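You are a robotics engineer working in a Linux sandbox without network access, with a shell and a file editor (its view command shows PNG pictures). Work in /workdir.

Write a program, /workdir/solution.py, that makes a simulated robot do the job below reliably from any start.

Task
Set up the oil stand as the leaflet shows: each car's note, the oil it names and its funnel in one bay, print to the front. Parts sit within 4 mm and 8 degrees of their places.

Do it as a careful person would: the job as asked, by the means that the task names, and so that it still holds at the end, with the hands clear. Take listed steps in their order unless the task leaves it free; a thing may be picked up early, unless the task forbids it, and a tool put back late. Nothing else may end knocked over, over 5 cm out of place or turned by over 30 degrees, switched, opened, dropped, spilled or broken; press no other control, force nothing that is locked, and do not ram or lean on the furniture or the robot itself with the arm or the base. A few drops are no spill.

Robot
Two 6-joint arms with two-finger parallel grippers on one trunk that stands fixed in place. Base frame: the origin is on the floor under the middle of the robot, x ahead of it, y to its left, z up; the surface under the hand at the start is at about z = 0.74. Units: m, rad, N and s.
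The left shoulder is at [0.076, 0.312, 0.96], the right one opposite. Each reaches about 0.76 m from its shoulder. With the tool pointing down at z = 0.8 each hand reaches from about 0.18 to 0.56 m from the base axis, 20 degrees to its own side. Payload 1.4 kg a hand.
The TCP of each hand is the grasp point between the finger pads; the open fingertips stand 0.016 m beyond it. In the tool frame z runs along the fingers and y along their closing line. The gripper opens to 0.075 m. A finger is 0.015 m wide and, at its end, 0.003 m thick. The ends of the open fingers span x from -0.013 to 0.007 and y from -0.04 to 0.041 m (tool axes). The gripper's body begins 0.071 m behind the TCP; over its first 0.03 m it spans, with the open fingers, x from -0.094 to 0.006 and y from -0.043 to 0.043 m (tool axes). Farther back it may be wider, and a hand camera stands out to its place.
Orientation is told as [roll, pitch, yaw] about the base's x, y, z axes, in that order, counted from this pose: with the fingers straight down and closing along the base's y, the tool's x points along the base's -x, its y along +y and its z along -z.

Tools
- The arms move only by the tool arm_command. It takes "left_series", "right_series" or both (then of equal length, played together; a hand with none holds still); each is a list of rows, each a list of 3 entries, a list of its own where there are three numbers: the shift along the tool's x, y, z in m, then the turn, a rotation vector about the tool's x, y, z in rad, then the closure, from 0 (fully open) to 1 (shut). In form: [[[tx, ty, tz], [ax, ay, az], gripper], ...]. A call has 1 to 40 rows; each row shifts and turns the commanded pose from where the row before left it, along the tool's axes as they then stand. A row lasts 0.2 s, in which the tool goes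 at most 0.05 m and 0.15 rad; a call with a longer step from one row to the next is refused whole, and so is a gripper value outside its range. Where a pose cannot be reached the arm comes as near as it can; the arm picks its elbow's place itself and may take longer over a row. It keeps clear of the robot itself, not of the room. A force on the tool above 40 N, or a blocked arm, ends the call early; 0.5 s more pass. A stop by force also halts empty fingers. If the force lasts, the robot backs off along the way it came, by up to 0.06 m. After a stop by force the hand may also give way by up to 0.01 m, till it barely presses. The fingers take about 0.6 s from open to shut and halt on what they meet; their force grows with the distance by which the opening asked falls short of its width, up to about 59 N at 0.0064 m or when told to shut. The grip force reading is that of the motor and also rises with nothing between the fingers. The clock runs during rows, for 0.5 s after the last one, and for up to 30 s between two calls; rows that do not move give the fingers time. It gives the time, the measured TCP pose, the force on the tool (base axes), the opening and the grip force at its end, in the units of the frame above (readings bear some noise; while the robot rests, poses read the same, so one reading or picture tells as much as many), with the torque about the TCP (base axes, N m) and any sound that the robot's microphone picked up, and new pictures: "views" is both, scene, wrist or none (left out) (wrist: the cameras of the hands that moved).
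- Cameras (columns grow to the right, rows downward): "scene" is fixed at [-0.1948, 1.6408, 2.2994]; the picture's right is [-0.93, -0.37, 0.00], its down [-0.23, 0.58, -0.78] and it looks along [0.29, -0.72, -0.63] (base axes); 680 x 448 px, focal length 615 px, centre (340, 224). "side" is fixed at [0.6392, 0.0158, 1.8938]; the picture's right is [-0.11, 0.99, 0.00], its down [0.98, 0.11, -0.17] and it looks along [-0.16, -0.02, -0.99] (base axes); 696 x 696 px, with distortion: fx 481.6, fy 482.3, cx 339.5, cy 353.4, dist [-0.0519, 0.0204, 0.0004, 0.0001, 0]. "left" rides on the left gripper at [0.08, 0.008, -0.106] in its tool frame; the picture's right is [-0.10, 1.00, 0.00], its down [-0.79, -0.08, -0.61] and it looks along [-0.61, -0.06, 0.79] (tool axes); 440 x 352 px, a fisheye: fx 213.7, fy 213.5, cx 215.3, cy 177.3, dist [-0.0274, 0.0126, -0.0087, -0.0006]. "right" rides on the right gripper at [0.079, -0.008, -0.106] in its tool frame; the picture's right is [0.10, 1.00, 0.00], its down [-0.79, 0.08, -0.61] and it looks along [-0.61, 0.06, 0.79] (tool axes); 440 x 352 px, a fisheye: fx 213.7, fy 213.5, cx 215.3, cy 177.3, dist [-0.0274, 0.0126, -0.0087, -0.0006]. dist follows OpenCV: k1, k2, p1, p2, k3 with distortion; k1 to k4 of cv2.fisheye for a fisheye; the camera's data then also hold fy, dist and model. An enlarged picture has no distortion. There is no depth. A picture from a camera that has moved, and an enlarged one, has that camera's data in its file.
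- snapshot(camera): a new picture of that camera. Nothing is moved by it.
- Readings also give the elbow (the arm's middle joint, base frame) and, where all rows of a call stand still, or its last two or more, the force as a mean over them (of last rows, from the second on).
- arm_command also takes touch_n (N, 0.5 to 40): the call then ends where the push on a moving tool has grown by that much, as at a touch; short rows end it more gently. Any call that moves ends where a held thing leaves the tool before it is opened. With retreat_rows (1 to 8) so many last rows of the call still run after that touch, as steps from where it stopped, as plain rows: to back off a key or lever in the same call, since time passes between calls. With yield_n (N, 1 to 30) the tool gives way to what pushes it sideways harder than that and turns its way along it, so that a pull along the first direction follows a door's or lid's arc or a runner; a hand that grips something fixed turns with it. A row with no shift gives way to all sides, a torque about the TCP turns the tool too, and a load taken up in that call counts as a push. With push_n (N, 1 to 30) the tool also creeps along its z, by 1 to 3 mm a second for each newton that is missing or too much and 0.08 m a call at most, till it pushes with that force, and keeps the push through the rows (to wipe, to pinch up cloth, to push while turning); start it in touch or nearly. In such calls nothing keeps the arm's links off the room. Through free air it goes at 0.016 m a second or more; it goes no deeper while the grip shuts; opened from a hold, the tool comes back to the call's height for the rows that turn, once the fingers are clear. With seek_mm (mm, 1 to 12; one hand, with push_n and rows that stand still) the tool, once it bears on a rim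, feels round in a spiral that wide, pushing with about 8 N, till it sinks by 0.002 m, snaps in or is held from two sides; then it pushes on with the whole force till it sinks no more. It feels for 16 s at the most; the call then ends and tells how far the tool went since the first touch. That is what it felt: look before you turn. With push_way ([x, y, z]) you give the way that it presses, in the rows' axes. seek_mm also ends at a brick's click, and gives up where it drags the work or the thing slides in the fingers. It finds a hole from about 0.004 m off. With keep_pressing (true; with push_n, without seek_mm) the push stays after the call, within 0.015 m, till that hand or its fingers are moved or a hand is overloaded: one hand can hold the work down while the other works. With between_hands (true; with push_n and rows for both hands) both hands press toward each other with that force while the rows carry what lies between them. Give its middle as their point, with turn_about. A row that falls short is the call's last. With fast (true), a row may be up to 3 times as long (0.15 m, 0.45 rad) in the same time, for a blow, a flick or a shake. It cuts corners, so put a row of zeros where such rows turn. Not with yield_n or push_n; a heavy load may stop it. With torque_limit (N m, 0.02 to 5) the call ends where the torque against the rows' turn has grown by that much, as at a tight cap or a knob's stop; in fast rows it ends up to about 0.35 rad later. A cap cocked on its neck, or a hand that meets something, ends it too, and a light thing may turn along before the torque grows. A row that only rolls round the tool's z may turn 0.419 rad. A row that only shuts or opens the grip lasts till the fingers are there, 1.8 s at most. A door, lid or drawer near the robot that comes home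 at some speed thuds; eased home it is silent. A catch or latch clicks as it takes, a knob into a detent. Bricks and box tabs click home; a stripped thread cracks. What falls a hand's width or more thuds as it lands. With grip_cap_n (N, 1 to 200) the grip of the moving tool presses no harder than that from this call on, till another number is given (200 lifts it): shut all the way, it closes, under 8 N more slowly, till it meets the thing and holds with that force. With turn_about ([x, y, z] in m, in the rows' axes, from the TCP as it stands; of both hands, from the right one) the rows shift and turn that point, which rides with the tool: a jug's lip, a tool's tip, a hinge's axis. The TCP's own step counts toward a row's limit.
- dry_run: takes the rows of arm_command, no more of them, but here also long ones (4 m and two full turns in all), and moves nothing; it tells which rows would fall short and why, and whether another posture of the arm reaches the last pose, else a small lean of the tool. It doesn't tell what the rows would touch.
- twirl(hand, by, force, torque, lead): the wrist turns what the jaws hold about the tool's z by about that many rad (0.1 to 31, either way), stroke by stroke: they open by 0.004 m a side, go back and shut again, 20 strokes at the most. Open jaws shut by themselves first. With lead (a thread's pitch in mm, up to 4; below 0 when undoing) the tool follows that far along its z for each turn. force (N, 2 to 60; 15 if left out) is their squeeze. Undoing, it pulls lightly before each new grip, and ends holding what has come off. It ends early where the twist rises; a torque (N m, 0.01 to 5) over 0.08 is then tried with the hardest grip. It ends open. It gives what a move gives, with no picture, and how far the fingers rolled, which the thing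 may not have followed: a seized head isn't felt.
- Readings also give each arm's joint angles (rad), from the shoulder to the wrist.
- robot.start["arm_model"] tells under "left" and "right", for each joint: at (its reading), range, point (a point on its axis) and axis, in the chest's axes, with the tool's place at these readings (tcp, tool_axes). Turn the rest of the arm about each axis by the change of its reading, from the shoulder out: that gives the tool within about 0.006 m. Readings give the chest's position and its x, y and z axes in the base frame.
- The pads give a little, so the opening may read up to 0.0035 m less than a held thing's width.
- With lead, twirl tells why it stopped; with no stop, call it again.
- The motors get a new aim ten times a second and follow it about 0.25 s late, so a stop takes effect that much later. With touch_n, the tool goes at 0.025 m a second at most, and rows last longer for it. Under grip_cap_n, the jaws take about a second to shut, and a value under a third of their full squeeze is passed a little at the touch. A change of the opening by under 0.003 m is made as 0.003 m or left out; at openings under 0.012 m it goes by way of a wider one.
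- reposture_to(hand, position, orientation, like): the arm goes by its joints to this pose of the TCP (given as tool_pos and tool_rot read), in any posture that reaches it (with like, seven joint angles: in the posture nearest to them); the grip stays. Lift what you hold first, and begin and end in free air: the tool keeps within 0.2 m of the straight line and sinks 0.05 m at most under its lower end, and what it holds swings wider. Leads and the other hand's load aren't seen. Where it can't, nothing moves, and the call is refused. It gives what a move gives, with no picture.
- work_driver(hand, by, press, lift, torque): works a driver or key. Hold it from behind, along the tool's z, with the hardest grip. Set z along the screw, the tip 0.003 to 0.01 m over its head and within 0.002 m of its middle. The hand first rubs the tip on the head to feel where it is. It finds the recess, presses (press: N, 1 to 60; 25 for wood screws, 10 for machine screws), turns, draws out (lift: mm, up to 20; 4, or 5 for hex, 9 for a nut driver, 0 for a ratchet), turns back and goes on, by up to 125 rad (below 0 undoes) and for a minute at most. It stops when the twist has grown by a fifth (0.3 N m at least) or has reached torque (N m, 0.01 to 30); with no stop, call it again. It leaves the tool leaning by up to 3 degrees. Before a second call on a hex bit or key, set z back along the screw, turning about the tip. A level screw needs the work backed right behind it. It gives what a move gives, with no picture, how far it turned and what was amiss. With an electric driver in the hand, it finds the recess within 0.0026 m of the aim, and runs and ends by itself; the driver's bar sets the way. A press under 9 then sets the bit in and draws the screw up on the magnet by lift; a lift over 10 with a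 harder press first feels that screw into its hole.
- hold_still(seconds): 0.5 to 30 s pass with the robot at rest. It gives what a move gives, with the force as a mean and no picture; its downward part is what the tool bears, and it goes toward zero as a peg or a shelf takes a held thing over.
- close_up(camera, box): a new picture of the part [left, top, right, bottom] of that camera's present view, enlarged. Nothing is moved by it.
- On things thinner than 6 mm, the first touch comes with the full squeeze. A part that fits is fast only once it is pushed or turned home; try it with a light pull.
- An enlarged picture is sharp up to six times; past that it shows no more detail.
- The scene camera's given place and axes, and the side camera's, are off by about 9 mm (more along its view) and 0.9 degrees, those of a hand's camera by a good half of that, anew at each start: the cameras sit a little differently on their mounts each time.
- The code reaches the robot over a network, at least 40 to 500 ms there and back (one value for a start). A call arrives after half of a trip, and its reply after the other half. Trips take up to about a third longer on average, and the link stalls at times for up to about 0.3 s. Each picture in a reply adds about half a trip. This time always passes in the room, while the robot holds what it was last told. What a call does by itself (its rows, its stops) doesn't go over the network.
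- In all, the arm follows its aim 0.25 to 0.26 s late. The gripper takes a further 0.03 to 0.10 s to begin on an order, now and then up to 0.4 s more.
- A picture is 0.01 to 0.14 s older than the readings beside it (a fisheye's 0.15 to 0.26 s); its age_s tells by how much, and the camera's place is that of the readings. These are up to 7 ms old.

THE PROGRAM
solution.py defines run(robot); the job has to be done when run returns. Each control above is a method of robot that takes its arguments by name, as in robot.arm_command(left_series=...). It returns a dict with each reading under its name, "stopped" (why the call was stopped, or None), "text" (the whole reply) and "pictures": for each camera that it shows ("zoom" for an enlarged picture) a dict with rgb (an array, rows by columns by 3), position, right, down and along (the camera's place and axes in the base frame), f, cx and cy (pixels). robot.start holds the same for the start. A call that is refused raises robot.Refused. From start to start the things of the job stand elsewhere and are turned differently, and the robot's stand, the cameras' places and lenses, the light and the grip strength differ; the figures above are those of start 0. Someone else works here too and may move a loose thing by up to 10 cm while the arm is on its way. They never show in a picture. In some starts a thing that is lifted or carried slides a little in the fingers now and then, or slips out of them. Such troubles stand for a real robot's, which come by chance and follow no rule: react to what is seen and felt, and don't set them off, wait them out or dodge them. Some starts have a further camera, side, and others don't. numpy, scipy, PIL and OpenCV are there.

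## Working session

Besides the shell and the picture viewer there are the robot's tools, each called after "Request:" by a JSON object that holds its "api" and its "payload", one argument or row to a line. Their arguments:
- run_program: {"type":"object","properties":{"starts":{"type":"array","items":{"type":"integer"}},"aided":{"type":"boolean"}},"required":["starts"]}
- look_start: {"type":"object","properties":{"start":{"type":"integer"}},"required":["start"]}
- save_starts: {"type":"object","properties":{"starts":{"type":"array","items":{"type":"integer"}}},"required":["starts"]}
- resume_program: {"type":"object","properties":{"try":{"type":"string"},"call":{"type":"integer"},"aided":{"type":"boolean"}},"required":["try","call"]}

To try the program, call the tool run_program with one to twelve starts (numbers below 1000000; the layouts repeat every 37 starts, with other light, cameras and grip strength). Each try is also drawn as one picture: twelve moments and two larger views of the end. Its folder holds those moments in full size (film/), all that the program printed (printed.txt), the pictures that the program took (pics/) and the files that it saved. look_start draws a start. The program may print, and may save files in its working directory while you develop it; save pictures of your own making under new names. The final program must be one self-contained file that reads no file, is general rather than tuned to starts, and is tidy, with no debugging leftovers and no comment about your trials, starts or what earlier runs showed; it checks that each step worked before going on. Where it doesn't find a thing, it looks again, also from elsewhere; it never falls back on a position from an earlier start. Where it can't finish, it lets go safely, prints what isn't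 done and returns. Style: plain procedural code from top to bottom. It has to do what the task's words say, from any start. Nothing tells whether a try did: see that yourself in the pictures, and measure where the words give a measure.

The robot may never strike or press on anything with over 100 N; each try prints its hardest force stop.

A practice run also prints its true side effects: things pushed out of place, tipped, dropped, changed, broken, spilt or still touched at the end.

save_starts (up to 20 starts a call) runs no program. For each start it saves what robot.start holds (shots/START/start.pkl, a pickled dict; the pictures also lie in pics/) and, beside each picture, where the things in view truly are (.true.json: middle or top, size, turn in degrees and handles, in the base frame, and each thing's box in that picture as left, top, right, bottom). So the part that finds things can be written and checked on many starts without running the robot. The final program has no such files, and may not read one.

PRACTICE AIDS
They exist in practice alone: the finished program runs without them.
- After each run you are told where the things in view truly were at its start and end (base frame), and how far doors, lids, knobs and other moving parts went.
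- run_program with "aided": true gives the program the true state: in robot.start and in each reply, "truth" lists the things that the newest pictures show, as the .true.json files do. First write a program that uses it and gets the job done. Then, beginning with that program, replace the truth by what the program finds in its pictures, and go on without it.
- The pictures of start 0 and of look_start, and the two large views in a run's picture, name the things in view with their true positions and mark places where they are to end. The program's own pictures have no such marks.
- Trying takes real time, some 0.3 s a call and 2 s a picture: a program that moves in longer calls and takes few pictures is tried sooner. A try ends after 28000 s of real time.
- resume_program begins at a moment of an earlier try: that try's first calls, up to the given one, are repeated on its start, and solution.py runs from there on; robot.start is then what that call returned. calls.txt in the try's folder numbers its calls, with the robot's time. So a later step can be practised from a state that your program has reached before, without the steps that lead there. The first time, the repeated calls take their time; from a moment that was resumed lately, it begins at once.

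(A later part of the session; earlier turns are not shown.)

```bash
cd /workdir && cat p_job.py p_move.py
```

```text
# ---------------------------------------------------------------- picking and placing


def grip(job, arm, width, **options):
    arm.closure = float(np.clip(1 - width / OPENING, 0, 1))
    send(job, arm, [arm.aim], **options)


def take_hold(job, move):
    """Go to a thing, see that it is still there, and shut the fingers on it."""
    thing, arm, hold = move.thing, move.arm, move.hold
    grip(job, arm, hold.wide)
    travel(job, arm, joints_for(arm, thing.T @ move.grasp @ shift(-STAND_OFF * Z))[0])
    found = measure(job, thing, [look(job, arm)], thing.T)
    note("pre-grasp", thing, found)
    if found.match < SURE / 2:
        raise Setback(f"the {thing.name} is not where it was")
    thing.T = found.T
    tool = thing.T @ move.grasp
    near = tool @ shift(-0.02 * Z)
    settle(job, arm, near, tool[:3, 2], near[None, :3, 3], 0.0015)
    glide(job, arm, tool)
    grip(job, arm, 0, grip_cap_n=hold.force)
    note("gripped", thing, None, arm, tool)
    if abs(arm.width - hold.width) > 0.005:
        raise Setback(f"the fingers missed the {thing.name}")
    arm.held, thing.in_hand = thing, inv(move.grasp)


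def look_in_hand(job, arm):
    """See how the held thing sits in the fingers."""
    thing, pic = arm.held, look(job, arm)
    found = judged(thing, [pic], fit([pic], thing.form, thing.T, vec(0.001, 0.0003, 0.001, 0.01, 0.05, 0.01), pic.tool, scenery(job, thing)))
    note("in hand", thing, found, arm)
    if found.match > SURE:
        thing.T, thing.in_hand = found.T, inv(pic.tool) @ found.T


def lower(job, arm, target, depth):
    """Let the held thing down by small steps. Where it bears on a rim, it is rubbed round until it sinks in."""
    def height():
        return (tool_at(arm, arm.q) - tool)[2, 3]

    tool, rubs = target @ inv(arm.held.in_hand), 0
    while height() > 0.002 and rubs < 5:
        before = height()
        low = shift(max(before - (0.006 if before > depth - 0.008 else 0.04), -0.003) * Z) @ tool
        glide(job, arm, low, touching=True)
        note("down", arm.held, None, arm, tool)
        if height() > max(before - 0.002, 0.002):
            rubs += 1
            rub(job, arm, shift((height() - 0.005) * Z) @ tool, 0.0015 + 0.001 * rubs)
            note("rubbed", arm.held, None, arm, tool)
    if arm.held.kind == "tray":
        rub(job, arm, shift((height() - 0.004) * Z) @ tool, 0.005)
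        note("rubbed", arm.held, None, arm, tool)
    elif height() > 0.005:
        raise Setback(f"the {arm.held.name} does not go into its place")


def rub(job, arm, tool, reach):
    corners = vec((-1, 1, 0), (1, 1, 0), (1, -1, 0), (-1, -1, 0), (-1, 0, 0), (1, 0, 0), (0, 0, 0))
    glide(job, arm, *(shift(reach * corners) @ tool), pace=0.1, touching=True)


def place(job, arm, hold, target):
    thing = arm.held
    height = clear_height(thing, hold, target)
    travel(job, arm, joints_for(arm, shift(height * Z) @ target @ inv(thing.in_hand))[0])
    hover, skin = shift((height - LIFT + 0.007) * Z) @ target, thing.form["skin"]
    for _ in range(2):
        look_in_hand(job, arm)
        settle(job, arm, hover @ inv(thing.in_hand), -Z, apply(hover, skin[skin[:, 2] < 0.001]), 0.001)
        note("hover", thing, None, arm, hover @ inv(thing.in_hand))
    lower(job, arm, target, height - LIFT)


def let_go(job, arm, hold):
    """Ease off, open the fingers and draw them back."""
    tool = tool_at(arm, arm.q)
    glide(job, arm, tool, touching=True)
    if arm.held:
        arm.held.T = tool @ arm.held.in_hand
    arm.held = None
    grip(job, arm, max(hold.release, arm.width))
    glide(job, arm, tool @ shift(-STAND_OFF * Z))


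def carry_out(job, move):
    thing, arm, hold = move.thing, move.arm, move.hold
    way = inv(thing.T) @ move.target
    take_hold(job, move)
    if hold.settings:
        glide(job, arm, shift(clear_height(thing, hold, thing.T) * Z) @ thing.T @ move.grasp)
        look_in_hand(job, arm)
        place(job, arm, hold, move.target)
    else:
        glide(job, arm, thing.T @ way @ move.grasp, touching=True)
    let_go(job, arm, hold)
    find(job, thing, [look(job, arm)])


def is_set(part):
    skin = part.form["skin"]
    moves = apply(part.T, skin) - apply(part.goal, skin)
    angle = np.degrees(apart(part.T, part.goal)[1])
    return np.linalg.norm(moves.mean(0)) < 0.0035 and np.abs(moves[:, 2]).max() < 0.0035 and angle < (9 if part.kind == "note" else 5)


def set_part(job, part):
    for _ in range(8):
        if is_set(part):
            return
        move = job.move = next_move(job, part)
        show(move)
        if not np.isfinite(move.cost):
            raise Setback(f"no grasp for the {part.name}")
        carry_out(job, move)
    raise Setback(f"the {part.name} does not stay in its place")


def new_job(robot):
    return SimpleNamespace(robot=robot, arms={hand: new_arm(robot.start, hand) for hand in SIDE}, things=new_things(),
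                           searching=True, trunk=shift(-AHEAD))


# ---------------------------------------------------------------- moving and looking

PLAY = np.radians((0.2, 0.3, 0.2, 0.12, 0.22, 0.2))


class Setback(Exception):
    """A step did not work."""


def aimed_joints(arm):
    return inverse(arm.hand, arm.aim)[0]


def timed(arm, q, pace):
    """Tool poses, one for each row, along a close chain of postures, starting and ending gently."""
    T = forward(arm.hand, q)
    far, angle = apart(T[:-1], T[1:])
    length = np.r_[0, np.cumsum(np.maximum.reduce([far / 0.045, angle / 0.14, np.abs(np.diff(q, axis=0)).max(1) / 0.16]))]
    t = np.linspace(0, 1, int(1.5 * length[-1] / pace) + 3)[1:]
    return forward(arm.hand, np.array([np.interp(t * t * (3 - 2 * t) * length[-1], length, joint) for joint in q.T]).T)


def send(job, arm, poses, **options):
    """Command the tool through these poses, as the robot reckons them. It takes rows to four decimals."""
    for i in range(0, len(poses), 40):
        aim, rows = arm.aim, []
        for T in poses[i:i + 40]:
            d = unstep(inv(aim) @ T).round(4)
            aim = aim @ step(d)
            rows.append([d[:3].tolist(), d[3:].tolist(), arm.closure])
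        reply = job.robot.arm_command(**{arm.hand + "_series": rows}, **options)
        arm.aim, arm.q, arm.width = aim, read_joints(reply, arm.hand), reply[arm.hand + "_gripper_width"]
        if reply["stopped"] or "out of reach" in reply["text"]:
            arm.aim = read_pose(reply, arm.hand)
            raise Setback(f"the {arm.hand} arm ended early: {reply['stopped'] or 'out of reach'}")
    return reply


def follow(job, arm, chains, pace, touching=False):
    """Go along close chains of postures. Each joint is led by its friction's play and by the sag seen so far."""
    aim, poses = aimed_joints(arm), []
    for chain in chains:
        lead = arm.sag + PLAY * np.clip(np.gradient(chain, axis=0) * len(chain) / 0.002, -1, 1)
        aims = np.vstack([aim, (chain + lead)[1:]])
        poses.append(timed(arm, aims, pace))
        aim = aims[-1]
    send(job, arm, np.concatenate(poses))
    if not touching:
        arm.sag = np.clip(arm.sag + 0.7 * (chains[-1][-1] - arm.q), -0.06, 0.06)


def swing(job, arm, postures):
    """Go straight by the joints from one posture to the next."""
    follow(job, arm, [between(a, b) for a, b in zip([arm.q, *postures], postures)], 0.6 if arm.held else 1.0)
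    arm.bias = np.eye(4)


def travel(job, arm, goal):
    """Go to a posture by a free route, with the other arm out of the way."""
    for other in job.arms.values():
        if other is not arm:
            park(job, other)
    postures = route(job, arm, goal)
    if postures is None:
        raise Setback(f"no free way for the {arm.hand} arm")
    swing(job, arm, postures)


def parked_joints(arm):
    return vec(0.95 * SIDE[arm.hand], -0.2, 1.75, 1.4, 0, 0)


def park(job, arm):
    if np.abs(arm.q - parked_joints(arm)).max() > 0.05:
        postures = route(job, arm, parked_joints(arm))
        if postures is None:
            raise Setback(f"no way back for the {arm.hand} arm")
        swing(job, arm, postures)


def glide(job, arm, *stops, pace=0.35, touching=False):
    """Go in straight lines through true poses of the tool."""
    chains, t = [], np.linspace(0, 1, 12)[:, None]
    for here, stop in zip([tool_at(arm, arm.q), *stops], stops):
        turning = (here @ spin(t * rotvec(inv(here) @ stop)))[:, :3, :3]
        chain, slack = joints_for(arm, pose(turning, here[:3, 3] * (1 - t) + stop[:3, 3] * t))
        if slack[-1] < -0.03:
            raise Setback(f"out of the {arm.hand} arm's reach")
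        chains.append(chain)
    follow(job, arm, chains, pace, touching)


def settle(job, arm, tool, way, points, tolerance):
    """Bring the tool to rest at a true pose, as judged at some points that belong to it.

    Each try comes in along the same way, so that the joints' friction acts alike in all of them."""
    goal = joints_for(arm, tool)[0]
    back = joints_for(arm, shift(-0.008 * way) @ tool)[0] - goal
    back += PLAY * np.sign(back)
    for _ in range(4):
        follow(job, arm, [between(arm.q, goal + back), between(goal + back, goal)], 0.35)
        miss = apply(tool_at(arm, arm.q) @ inv(tool), points) - points
        if np.linalg.norm(miss * (1, 1, 0.5), axis=1).max() < tolerance:
            break


def look(job, arm):
    """Take a picture with the hand's camera, and learn from it where the hand truly is."""
    pic = new_picture(send(job, arm, [arm.aim], views="wrist")["pictures"][arm.hand])
    pic.hand, pic.q, pic.seen = arm.hand, arm.q, None
    place_picture(arm, pic, modelled(arm.hand, arm.model, arm.q))
    if len(arm.mounts) < 4 and not arm.held:
        fit_mount(arm, pic)
        place_picture(arm, pic, pic.tool)
    arm.pic = pic = blot(pic, [apply(pic.tool, points) for points in hand_hulls(arm.width)])
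    if arm.held:
        arm.held.T = pic.tool @ arm.held.in_hand
    sight_stand(arm, pic, bodies_of(job))
    job.trunk = trunk_pose(job)
    place_picture(arm, pic, best_tool(arm, pic))
    arm.bias = pic.tool @ inv(modelled(arm.hand, arm.model, arm.q))
    return pic


def look_at(job, arm, points, earlier=(), thing=None):
    """Take a picture of the points, which may lie on a thing, from a new side."""
    for q in viewpoints(job, arm, points, scenery(job, thing), earlier)[:5]:
        if route(job, arm, q) is not None:
            travel(job, arm, q)
            return look(job, arm)
    raise Setback(f"no viewpoint for the {arm.hand} hand")


def rise(job, arm):
    """From wherever the hand starts, go up clear of the bench and out to its side."""
    above, slack = inverse(arm.hand, shift(max(1.0 - arm.aim[2, 3], 0) * Z) @ arm.aim)
    swing(job, arm, [above if slack > 0 else arm.q - vec(0, 0.45, 0, 0, 0, 0), parked_joints(arm)])


def find_stand(job, arm):
    """Look ahead, and then to either side, until the hand's camera has seen the stand and the fingers."""
    side = SIDE[arm.hand]
    for x, y, lean in ((0.33, 0.1, 0.15), (0.3, 0.2, 0.3), (0.36, 0.0, 0.2), (0.27, 0.08, 0.0)):
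        view = shift(vec(x, y * side, 1.02)) @ turn(Z, -0.3 * side) @ turn(Y, -lean - 0.15) @ pose(DOWN)
        swing(job, arm, [inverse(arm.hand, view)[0]])
        pic = look(job, arm)
        if arm.sightings and arm.mounts:
            return pic
    raise Setback(f"the {arm.hand} hand does not find the stand")
```

```bash
cd /workdir && cat p_vision.py p_calib.py p_plan.py
```

```text
# ---------------------------------------------------------------- pictures

TONE_TABLE = np.array([(ramps * 4)[:4] for ramps in RAMPS.values()], np.float32)


def to_pixels(pic, v):
    """Pixels of points given in a hand camera's frame."""
    r = np.maximum(np.hypot(v[..., 0], v[..., 1]), 1e-9)
    angle = np.arctan2(r, v[..., 2])
    a, k = np.minimum(angle, 1.3) ** 2, pic.dist
    scale = angle * (1 + a * (k[0] + a * (k[1] + a * (k[2] + a * k[3])))) / r
    return np.stack([v[..., i] * scale * pic.focal[i] + pic.centre[i] for i in (0, 1)], -1)


def project(pic, points):
    return to_pixels(pic, (points - pic.T[:3, 3]) @ pic.T[:3, :3])


def sample(image, uv):
    flat = uv.reshape(-1, uv.shape[-2], 2).astype(np.float32)
    parts = [cv2.remap(image, flat[i:i + 30000], None, cv2.INTER_LINEAR) for i in range(0, len(flat), 30000)]
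    return np.concatenate(parts).reshape(uv.shape[:-1] + image.shape[2:]).astype(np.float32)


def tone_of(pic, colours, tones):
    """How much each colour is of the tone beside it."""
    r, g, b = np.moveaxis(np.log(colours / pic.bench + 0.05), -1, 0)
    return np.minimum.reduce([(r - g) * ramp[..., 0] + (b - g) * ramp[..., 1] + g * ramp[..., 2] + ramp[..., 3]
                              for ramp in np.moveaxis(TONE_TABLE[tones.astype(int)], -2, 0)])


def new_picture(raw):
    """A picture with its lens. Its `free` pixels are those that show the room."""
    rgb = cv2.GaussianBlur(np.asarray(raw["rgb"], np.uint8), (0, 0), 0.7)
    pic = SimpleNamespace(rgb=rgb, dist=[float(k) for k in raw["dist"]], focal=(raw["f"], raw["fy"]),
                          centre=(raw["cx"] - 0.5, raw["cy"] - 0.5), free=np.zeros(rgb.shape[:2], np.uint8))
    v, u = np.indices(pic.free.shape)
    pic.free[2:-2, 2:-2] = (np.hypot(u - raw["cx"], v - raw["cy"]) < 1.04 * raw["f"])[2:-2, 2:-2]
    return pic


def blot(pic, hulls, brush=7):
    """The picture without what these hulls of points cover."""
    cover = np.zeros_like(pic.free)
    for points in hulls:
        cv2.fillConvexPoly(cover, cv2.convexHull(np.round(project(pic, points)).astype(np.int32)), 1)
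    return SimpleNamespace(**{**vars(pic), "free": pic.free * (1 - cv2.dilate(cover, np.ones((brush, brush), np.uint8)))})


def blocked(points, eye, bodies, grow=0.0):
    """Which points lie, seen from the eye, behind one of the bodies (pairs of pose and solids)."""
    hidden = np.zeros(len(points), bool)
    for T, solids in bodies:
        p, e = apply(inv(T), points), apply(inv(T), eye.reshape(-1, 3))
        ray = unit(e - p) + 1e-12
        start = (p + 0.002 * ray)[:, None] - solids[:, :3]
        half = solids[:, 3:6] + grow
        a, b = (-half - start) / ray[:, None], (half - start) / ray[:, None]
        enter, leave = np.minimum(a, b).max(-1), np.maximum(a, b).min(-1)
        hidden |= ((leave > np.maximum(enter, 0)) & (enter < np.linalg.norm(e - p, axis=1)[:, None])).any(1)
    return hidden


def likeness(pics, tints, poses):
    """For each pose, how well the marks agree with the pictures: up to 1, about 0 for no such thing."""
    scores = []
    for some in np.array_split(poses, 1 + len(poses) * len(tints) // 100000):
        points, total, seen = apply(some, tints[:, :3]).astype(np.float32), 0, 0
        for pic in pics:
            uv = project(pic, points)
            free = sample(pic.free, uv)
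            total = total + free * (np.clip(tone_of(pic, sample(pic.rgb, uv), tints[:, 3]), 0, 1) - 0.5)
            seen = seen + free
        scores.append((total / np.maximum(seen, min(len(pics), 2))) @ tints[:, 4])
    return np.concatenate(scores)


def home_in(pics, tints, T, spread, about=None, count=300):
    """The pose near T, within about `spread` in the frame `about`, where the marks agree best."""
    about = T if about is None else about
    own, mean, root = inv(about) @ T, np.zeros(6), np.eye(6)
    for _ in range(7):
        x = mean + RANDOM.normal(size=(count, 6)) @ root
        score = likeness(pics, tints, about @ step(x * spread) @ own) - 0.01 * (x ** 2).sum(1)
        best = x[np.argsort(-score)[:24]]
        mean, root = best.mean(0), np.linalg.cholesky(1.3 * np.cov(best.T) + 1e-4 * np.eye(6)).T
    return about @ step(mean * spread) @ own


def seen_edges(pic, form, T, others):
    """The edges of a shape that a picture should show: points, pixels, outward normals, tones."""
    eye = pic.T[:3, 3]
    E = form["edges"]
    view = apply(inv(T), eye[None]) - E[:, :3]
    E = moved(E[((E[:, 9:12] * view).sum(1) > 0) & ((E[:, 12:15] * view).sum(1) <= 0)], T)
    plane = np.cross(E[:, 3:6], unit(eye - E[:, :3]))
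    uv = project(pic, E[:, :3])
    keep = np.linalg.norm(plane, axis=1) > 0.45
    if keep.any():
        keep &= sample(pic.free, uv[None])[0] > 0
    keep[keep] = ~blocked(E[keep, :3], eye, others, 0.0015)
    if form.get("hides_itself"):
        keep[keep] = ~blocked(E[keep, :3], eye, [(T, form["solids"])], -0.0005)
    E, plane, uv = E[keep], plane[keep], uv[keep]
    normal = unit(project(pic, E[:, :3] + 1e-4 * E[:, 3:6]) - uv)[:, ::-1] * (1, -1)
    outward = plane * np.sign((plane * E[:, 6:9]).sum(1))[:, None]
    normal *= np.sign(((project(pic, E[:, :3] + 1e-4 * outward) - uv) * normal).sum(1))[:, None]
    return E[:, :3], uv, normal, E[:, 15]


def find_edges(pic, uv, normal, tones, reach):
    """Along each normal: how far off the likeliest edge of the right colour is, and how clear it is."""
    t = np.arange(-reach - 2.0, reach + 2.1, 0.5 if reach < 6 else 1.0)
    gap = int(round(1 / (t[1] - t[0])))
    line = uv[:, None] + t[:, None] * normal[:, None]
    side = (normal[:, ::-1] * (1, -1))[:, None]
    colour = sum(sample(pic.rgb, line + s * side) for s in (-1, 0, 1)) / 3
    tone = tone_of(pic, colour, tones[:, None])
    middle = slice(2 * gap, -2 * gap)
    slope = np.linalg.norm(colour[:, 3 * gap:-gap] - colour[:, gap:-3 * gap], axis=-1)
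    clear = np.clip(tone[:, :-4 * gap] - tone[:, 4 * gap:], 0, 1) * np.clip((slope - 3) / 12, 0, 1)
    clear *= sample(pic.free, line[:, middle])
    clear[:, 1:-1] *= (slope[:, 1:-1] >= slope[:, 2:]) & (slope[:, 1:-1] >= slope[:, :-2])
    t = t[middle]
    k = 1 + (clear * np.exp(-(t / reach) ** 2))[:, 1:-1].argmax(1)
    rows = np.arange(len(k))
    a, b, c = slope[rows, k - 1], slope[rows, k], slope[rows, k + 1]
    return t[k] + np.clip(0.5 * (a - c) / np.minimum(a - 2 * b + c, -1e-6), -1, 1) / gap, clear[rows, k]


def fit(pics, form, T, spread, about=None, others=(), reaches=(6, 4, 3, 2, 2)):
    """Lay a shape's edges on those in the pictures. It may move by about `spread` in the frame `about`.

    Gives the pose, the share of its edges that were met, their number, and the information matrix."""
    about = T if about is None else about
    own, x = inv(about) @ T, np.zeros(6)
    for reach in reaches:
        frame, found = about @ step(x * spread), []
        for pic in pics:
            points, uv, normal, tones = seen_edges(pic, form, frame @ own, others)
            if len(points):
                offset, clear = find_edges(pic, uv, normal, tones, reach)
                found.append((pic, apply(inv(frame), points), uv + offset[:, None] * normal, normal, clear))
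        if sum(len(f[1]) for f in found) < 8:
            return SimpleNamespace(T=T, met=0.0, count=0, info=np.zeros((6, 6)))
        clear = np.concatenate([f[4] for f in found])
        for width in (1.0, 0.7, 0.5):
            trials = about @ step((x + np.vstack([np.zeros(6), 1e-3 * np.eye(6)])) * spread)
            miss = np.hstack([((project(pic, apply(trials, points)) - goal) * normal).sum(-1)
                              for pic, points, goal, normal, _ in found])
            J = (miss[1:] - miss[0]).T * 1e3
            weight = clear / (1 + (miss[0] / (width * max(reach - 0.7, 1))) ** 2) ** 2
            weight *= min(1, 80 / max(weight.sum(), 1)) / (0.3 * reach) ** 2
            H = J.T @ (J * weight[:, None])
            x -= np.linalg.solve(H + np.eye(6), J.T @ (weight * miss[0]) + x)
    met = np.minimum(2 * clear, 1) * np.exp(-(miss[0] / 1.2) ** 2)
    return SimpleNamespace(T=about @ step(x * spread) @ own, met=met.mean(), count=len(met), info=H / np.outer(spread, spread))


# ---------------------------------------------------------------- where the hands truly are
# The joint readings are off by some degrees. Every picture of the stand tells where the hand truly
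# was, and a model of the arm (place of its base, joint offsets, slack at the tool) is fitted to that.

AHEAD = vec(0.48, 0.0, 0.74)
MODEL_SPREAD = vec(0.08, 0.1, 0.01, 0.005, 0.005, 0.05, 0.02, 0.02, 0.02, 0.055, 0.045, 0.035,
                   0.0007, 0.0007, 0.0007, 0.005, 0.005, 0.005)
MODEL_SLACK = vec(0.0007, 0.0007, 0.0007, 0.003, 0.003, 0.003)
STAND, BENCH_SPOTS = stand_shape(), np.c_[tuple(mesh(np.arange(-0.26, 0.17, 0.01), np.arange(-0.3, 0.3, 0.01), [0]))]


def new_arm(start, hand):
    raw = start["pictures"][hand]
    U, _, V = np.linalg.svd(np.c_[raw["right"], raw["down"], raw["along"]])
    aim = read_pose(start, hand)
    return SimpleNamespace(hand=hand, aim=aim, q=read_joints(start, hand), closure=0.0, width=start[hand + "_gripper_width"],
                           mount=inv(aim) @ pose(U @ V, raw["position"]), mounts=[], model=np.zeros(18), sightings=[],
                           bias=np.eye(4), sag=np.zeros(6), held=None)


def base_of(model):
    return step(model[..., :6]) @ shift(-AHEAD)


def modelled(hand, model, q):
    return base_of(model) @ forward(hand, q + model[..., 6:12]) @ step(model[..., 12:])


def tool_at(arm, q):
    """The tool's true pose at these joint readings."""
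    return arm.bias @ modelled(arm.hand, arm.model, q)


def joints_for(arm, T):
    """The readings at which the tool is truly at T, and how far they stay within the joints' ranges."""
    q, room = inverse(arm.hand, inv(arm.bias @ base_of(arm.model)) @ T @ inv(step(arm.model[12:])))
    q = q - arm.model[6:12]
    return q, np.minimum(room, np.minimum(q - LOW, HIGH - q).min(-1))


def refit_model(arm):
    q, seen, root = (np.array(column) for column in zip(*arm.sightings))
    x = arm.model / MODEL_SPREAD
    for width in (30, 10, 5, 4):
        models = (x + np.vstack([np.zeros(18), 1e-3 * np.eye(18)])) * MODEL_SPREAD
        miss = (root @ unstep(inv(seen) @ modelled(arm.hand, models[:, None], q))[..., None])[..., 0]
        miss = (miss / np.sqrt(1 + (miss[0] ** 2).sum(1) / width ** 2)[:, None]).reshape(19, -1)
        J = (miss[1:] - miss[0]).T * 1e3
        x -= np.linalg.solve(J.T @ J + np.eye(18), J.T @ miss[0] + x)
    arm.model = x * MODEL_SPREAD


def place_picture(arm, pic, tool):
    """Give a picture the tool's pose, and read the bench's colour from it."""
    pic.tool, pic.T = tool, tool @ arm.mount
    uv = project(pic, BENCH_SPOTS[(np.abs(BENCH_SPOTS[:, :2]) > (0.09, 0.14)).any(1)])[None]
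    colours = sample(pic.rgb, uv)[sample(pic.free, uv) > 0]
    if len(colours) > 30:
        arm.bench = np.maximum(np.median(colours, 0), 10)
    pic.bench = arm.bench


def fit_mount(arm, pic):
    """Correct the camera's place on the hand by the outlines of the fingers."""
    form, spread = finger_shape(arm.width), vec(0.006, 0.006, 0.006, 0.008, 0.008, 0.008)
    T = pic.tool
    if not arm.mounts:
        T = home_in([pic], form["marks"], T, spread * vec(1, 1, 1, 0, 0, 0), pic.T, 600)
    found = fit([pic], form, T, spread, T @ inv(pic.tool) @ pic.T, reaches=(5, 4, 3, 2, 2, 2))
    if found.met > 0.6:
        arm.mounts.append(inv(found.T) @ pic.T)
        mount = arm.mount @ step(unstep(inv(arm.mount) @ np.array(arm.mounts)).mean(0))
        arm.sightings = [(q, seen @ arm.mount @ inv(mount), root) for q, seen, root in arm.sightings]
        arm.mount = mount


def sight_stand(arm, pic, others):
    """Find the stand in a picture, and let the arm's model learn from it."""
    def trial(T, spread, reaches):
        found = fit([pic], STAND, T, spread, pic.tool, others, reaches)
        return found if found.count > 40 else SimpleNamespace(met=0.0)
    near, far = vec(0.004, 0.004, 0.004, 0.02, 0.02, 0.02), vec(0.012, 0.012, 0.012, 0.06, 0.06, 0.06)
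    wide = vec(0.06, 0.08, 0.01, 0.04, 0.04, 0.1) / (1 + min(len(arm.sightings), 4))
    found = trial(np.eye(4), near, (6, 4, 3, 2, 2))
    for _ in range(2 if arm.sightings else 5):
        if found.met < 0.58 and (found.met < 0.45 or len(arm.sightings) < 4):
            T = home_in([pic], STAND["marks"], np.eye(4), wide, count=1000)
            found = max(found, trial(T, far, (8, 6, 5, 4, 3, 3, 2, 2)), key=lambda f: f.met)
    pic.met = found.met
    if found.met > 0.42:
        pic.seen = inv(found.T) @ pic.T
        pic.info = np.linalg.inv(np.linalg.inv(found.info + 1e-3 * np.eye(6)) + np.diag(MODEL_SLACK ** 2))
        arm.sightings.append((pic.q, pic.seen @ inv(arm.mount), np.linalg.cholesky(pic.info).T))
        refit_model(arm)


def best_tool(arm, pic):
    """Where the tool was for a picture, by the arm's model and the stand in that picture together."""
    tool = modelled(arm.hand, arm.model, pic.q)
    if pic.seen is None:
        return tool
    return tool @ step(MODEL_SLACK ** 2 * (pic.info @ unstep(inv(tool) @ pic.seen @ inv(arm.mount))))


# ---------------------------------------------------------------- room and routes

FAR = 0.03
SURROUNDINGS = neighbours() + [(np.eye(4), STAND["solids"])]
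CROSSBEAM = np.array([solid(25, 0, 798, 862, 141, 420), solid(-50, 0, 862, 1800, 45, 45, 45)])
UNSEEN = np.eye(4), np.array([solid(0, 0, 0, 150, 300, 450)])
LINK_BALLS = {2: vec(*[(0, 0, z, 52) for z in range(0, 220, 40)]) * MM,
              3: vec((0, -18, 0, 42), (0, 18, 0, 42), (0, 0, -35, 36)) * MM,
              4: vec(*[(x, 0, 0, 38) for x in (-42, -14, 14, 42)]) * MM}


def gaps(bodies, balls):
    """How far each ball (middle, radius) is from the nearest body, up to FAR."""
    flat = balls.reshape(-1, 4)
    gap = np.full(len(flat), FAR)
    for T, solids in bodies:
        p, reach = apply(inv(T), flat[:, :3]), flat[:, 3] + FAR
        near = np.arange(len(flat))
        for i in (2, 0, 1):
            low, high = (solids[:, i] - solids[:, 3 + i]).min(), (solids[:, i] + solids[:, 3 + i]).max()
            near = near[np.abs(p[near, i] - (low + high) / 2) < (high - low) / 2 + reach[near]]
        dx, dy, dz = np.moveaxis(np.abs(p[near, None] - solids[:, :3]) - solids[:, 3:6] + solids[:, 6:] * (1, 1, 0), -1, 0)
        across = corner_gap(dx, dy) - solids[:, 6]
        gap[near] = np.minimum(gap[near], corner_gap(across, dz).min(1) - flat[near, 3])
    return gap.reshape(balls.shape[:-1])


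def corner_gap(a, b):
    return np.hypot(np.maximum(a, 0), np.maximum(b, 0)) + np.minimum(np.maximum(a, b), 0)


def carried(T, balls):
    points = apply(T, balls[:, :3])
    return np.concatenate([points, np.broadcast_to(balls[:, 3:], points.shape[:-1] + (1,))], -1)


def skin_balls(thing, T=np.eye(4)):
    return np.insert(apply(T, thing.form["skin"]), 3, 0.0, axis=-1)


def arm_balls(arm, q, own):
    """The balls of the arm's links, the forearm's first, and then those given in the tool's frame."""
    frames = arm.bias @ base_of(arm.model) @ np.array(joint_frames(arm.hand, q + arm.model[6:12]))
    return np.concatenate([carried(frames[k], balls) for k, balls in LINK_BALLS.items()]
                          + [carried(frames[6] @ step(arm.model[12:]), own)], -2)


def own_balls(arm):
    balls = hand_balls(arm.width)
    return np.vstack([balls, skin_balls(arm.held, arm.held.in_hand)]) if arm.held else balls


def room(arm, q, bodies, own):
    """The arm's least clearance in each posture, from the bodies and of the hand from its own forearm."""
    balls = arm_balls(arm, q, own)
    fore, hand = balls[..., None, :len(LINK_BALLS[2]), :], balls[..., np.flatnonzero(np.hypot(own[:, 0], own[:, 1]) > 0.055) - len(own), None, :]
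    to_self = np.linalg.norm(fore[..., :3] - hand[..., :3], axis=-1) - fore[..., 3] - hand[..., 3] + 0.02
    return np.minimum(gaps(bodies, balls).min(-1), to_self.min((-1, -2), initial=FAR))


def bodies_of(job, *left_out):
    names = [t.name for t in left_out if t]
    return [(t.T, t.form["solids"]) for t in job.things.values() if t.T is not None and t.name not in names]


def trunk_pose(job):
    """The robot's base frame. The fingertips' readings tell it best."""
    offsets = [seen[:3, 3] - forward(arm.hand, q)[:3, 3] for arm in job.arms.values() for q, seen, _ in arm.sightings[:8]]
    return shift(np.mean(offsets, 0) if offsets else -AHEAD)


def scenery(job, *left_out):
    return SURROUNDINGS + [(job.trunk, CROSSBEAM)] + bodies_of(job, *left_out)


def obstacles(job, arm):
    return scenery(job, arm.held) + ([UNSEEN] if job.searching else [])


def between(a, b, grain=0.025):
    return np.linspace(a, b, 2 + int(np.abs(b - a).max() / grain))


def route(job, arm, goal):
    """Postures up to the goal, to each of which the arm can go straight by its joints, or None."""
    bodies, own = obstacles(job, arm), own_balls(arm)
    ends = np.array([arm.q, goal])
    end_tools, end_room = tool_at(arm, ends), room(arm, ends, bodies, own)
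    up = arm.held.in_hand[:3, 2] if arm.held and arm.held.kind in UPRIGHT else None

    def free(q):
        tools = tool_at(arm, q)
        far, angle = apart(tools[:, None], end_tools)
        ok = room(arm, q, bodies, own) > np.minimum((end_room - 0.3 * np.maximum(end_room, 0) - 0.001 + 0.06 * far + 0.006 * angle).min(1), 0.02)
        return ok if up is None else ok & (tools[:, 2, :3] @ up > min(0.85, (end_tools[:, 2, :3] @ up).min() - 0.1))

    if free(between(*ends)).all():
        return [goal]
    for count, scatter in ((400, 1.0), (2500, 1.6)):
        away = [shift(d * way) @ T for T in end_tools for d in (0.02, 0.04, 0.07, 0.11)
                for way in (Z, -T[:3, 2], unit(Z - T[:3, 2]), unit(Z - 2 * X))]
        line = tool_at(arm, ends[0] + np.clip(RANDOM.uniform(-0.3, 1.3, (count, 1)), 0, 1) * (ends[1] - ends[0]))
        noise = RANDOM.normal(size=(count, 6)) * vec(0.07, 0.07, 0.06, 0.25, 0.25, 0.35) * RANDOM.uniform(0.2, scatter, (count, 1))
        tools = pose(spin(noise[:, 3:])[:, :3, :3] @ line[:, :3, :3], line[:, :3, 3] + noise[:, :3] + (-0.02, 0, 0.06))
        q, slack = joints_for(arm, np.concatenate([away, tools]))
        nodes = np.vstack([ends, q[slack > 0.05][free(q[slack > 0.05])][:500]])
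        cost = np.linalg.norm((nodes[:, None] - nodes) * vec(1, 1, 0.8, 0.5, 0.4, 0.3), axis=-1) + 0.12
        checked = set()
        for _ in range(count // 4):
            before = dijkstra(cost, indices=1, return_predecessors=True)[1]
            if before[0] < 0:
                break
            chain = [0]
            while chain[-1] != 1:
                chain.append(before[chain[-1]])
            for i, j in zip(chain, chain[1:]):
                if (i, j) not in checked and not free(between(nodes[i], nodes[j])).all():
                    cost[i, j] = cost[j, i] = 0
                    break
                checked.add((i, j))
            else:
                return list(nodes[chain[1:]])
    return None


def in_view(pic, cameras, points):
    """For cameras like the picture's at these poses: how well each point would show, from 0 to 1."""
    v = apply(inv(cameras), points)
    inner = cv2.erode(pic.free, np.ones((15, 15), np.uint8), borderValue=0)
    return sample(inner, to_pixels(pic, v)) * np.minimum(0.2 / np.linalg.norm(v, axis=-1), 1)


def viewpoints(job, arm, points, screens, earlier):
    """Postures, the best first, that show the points and the stand, and from other sides than earlier pictures."""
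    eyes = points[RANDOM.integers(len(points), size=8000)] + RANDOM.normal(size=(8000, 3)) * (0.13, 0.13, 0)
    eyes[:, 2] = RANDOM.uniform(0.15, 0.42, 8000)
    facing = spin(RANDOM.normal(size=(8000, 3)) * (0.5, 0.5, 0)) @ turn(Z, RANDOM.uniform(-np.pi, np.pi, 8000))
    q, slack = joints_for(arm, shift(eyes) @ facing @ pose(DOWN) @ shift(-arm.mount[:3, 3]))
    q = q[slack > 0.12]
    cameras = tool_at(arm, q) @ arm.mount
    ways = unit(cameras[:, None, :3, 3] - points)
    worth = in_view(arm.pic, cameras, points) * np.clip(2 * ways[..., 2], 0, 1)
    for pic in earlier:
        alike = np.exp(3 * ((ways * unit(pic.T[:3, 3] - points)).sum(-1) - 1))
        worth *= 1 - (0.3 + 0.7 * alike) * in_view(pic, pic.T, points)
    score = worth.mean(1) * (0.15 + (in_view(arm.pic, cameras, STAND["marks"][::4, :3]) > 0).mean(1) ** 2)
    for seen in arm.sightings[-8:]:
        score *= 1 - 0.5 * np.exp(-((q - seen[0]) ** 2).sum(1) / 0.7)
    score *= np.exp(-0.06 * np.abs(q - arm.q).sum(1))
    best = np.argsort(-score)[:600]
    best = best[room(arm, q[best], obstacles(job, arm), own_balls(arm)) > 0.025][:80]
    hidden = blocked(np.tile(points, (len(best), 1)), np.repeat(cameras[best, :3, 3], len(points), 0), screens)
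    shown = (worth[best] * ~hidden.reshape(len(best), len(points))).sum(1) / (worth[best].sum(1) + 1e-9)
    return q[best[np.argsort(-score[best] * shown ** 2)]]
```

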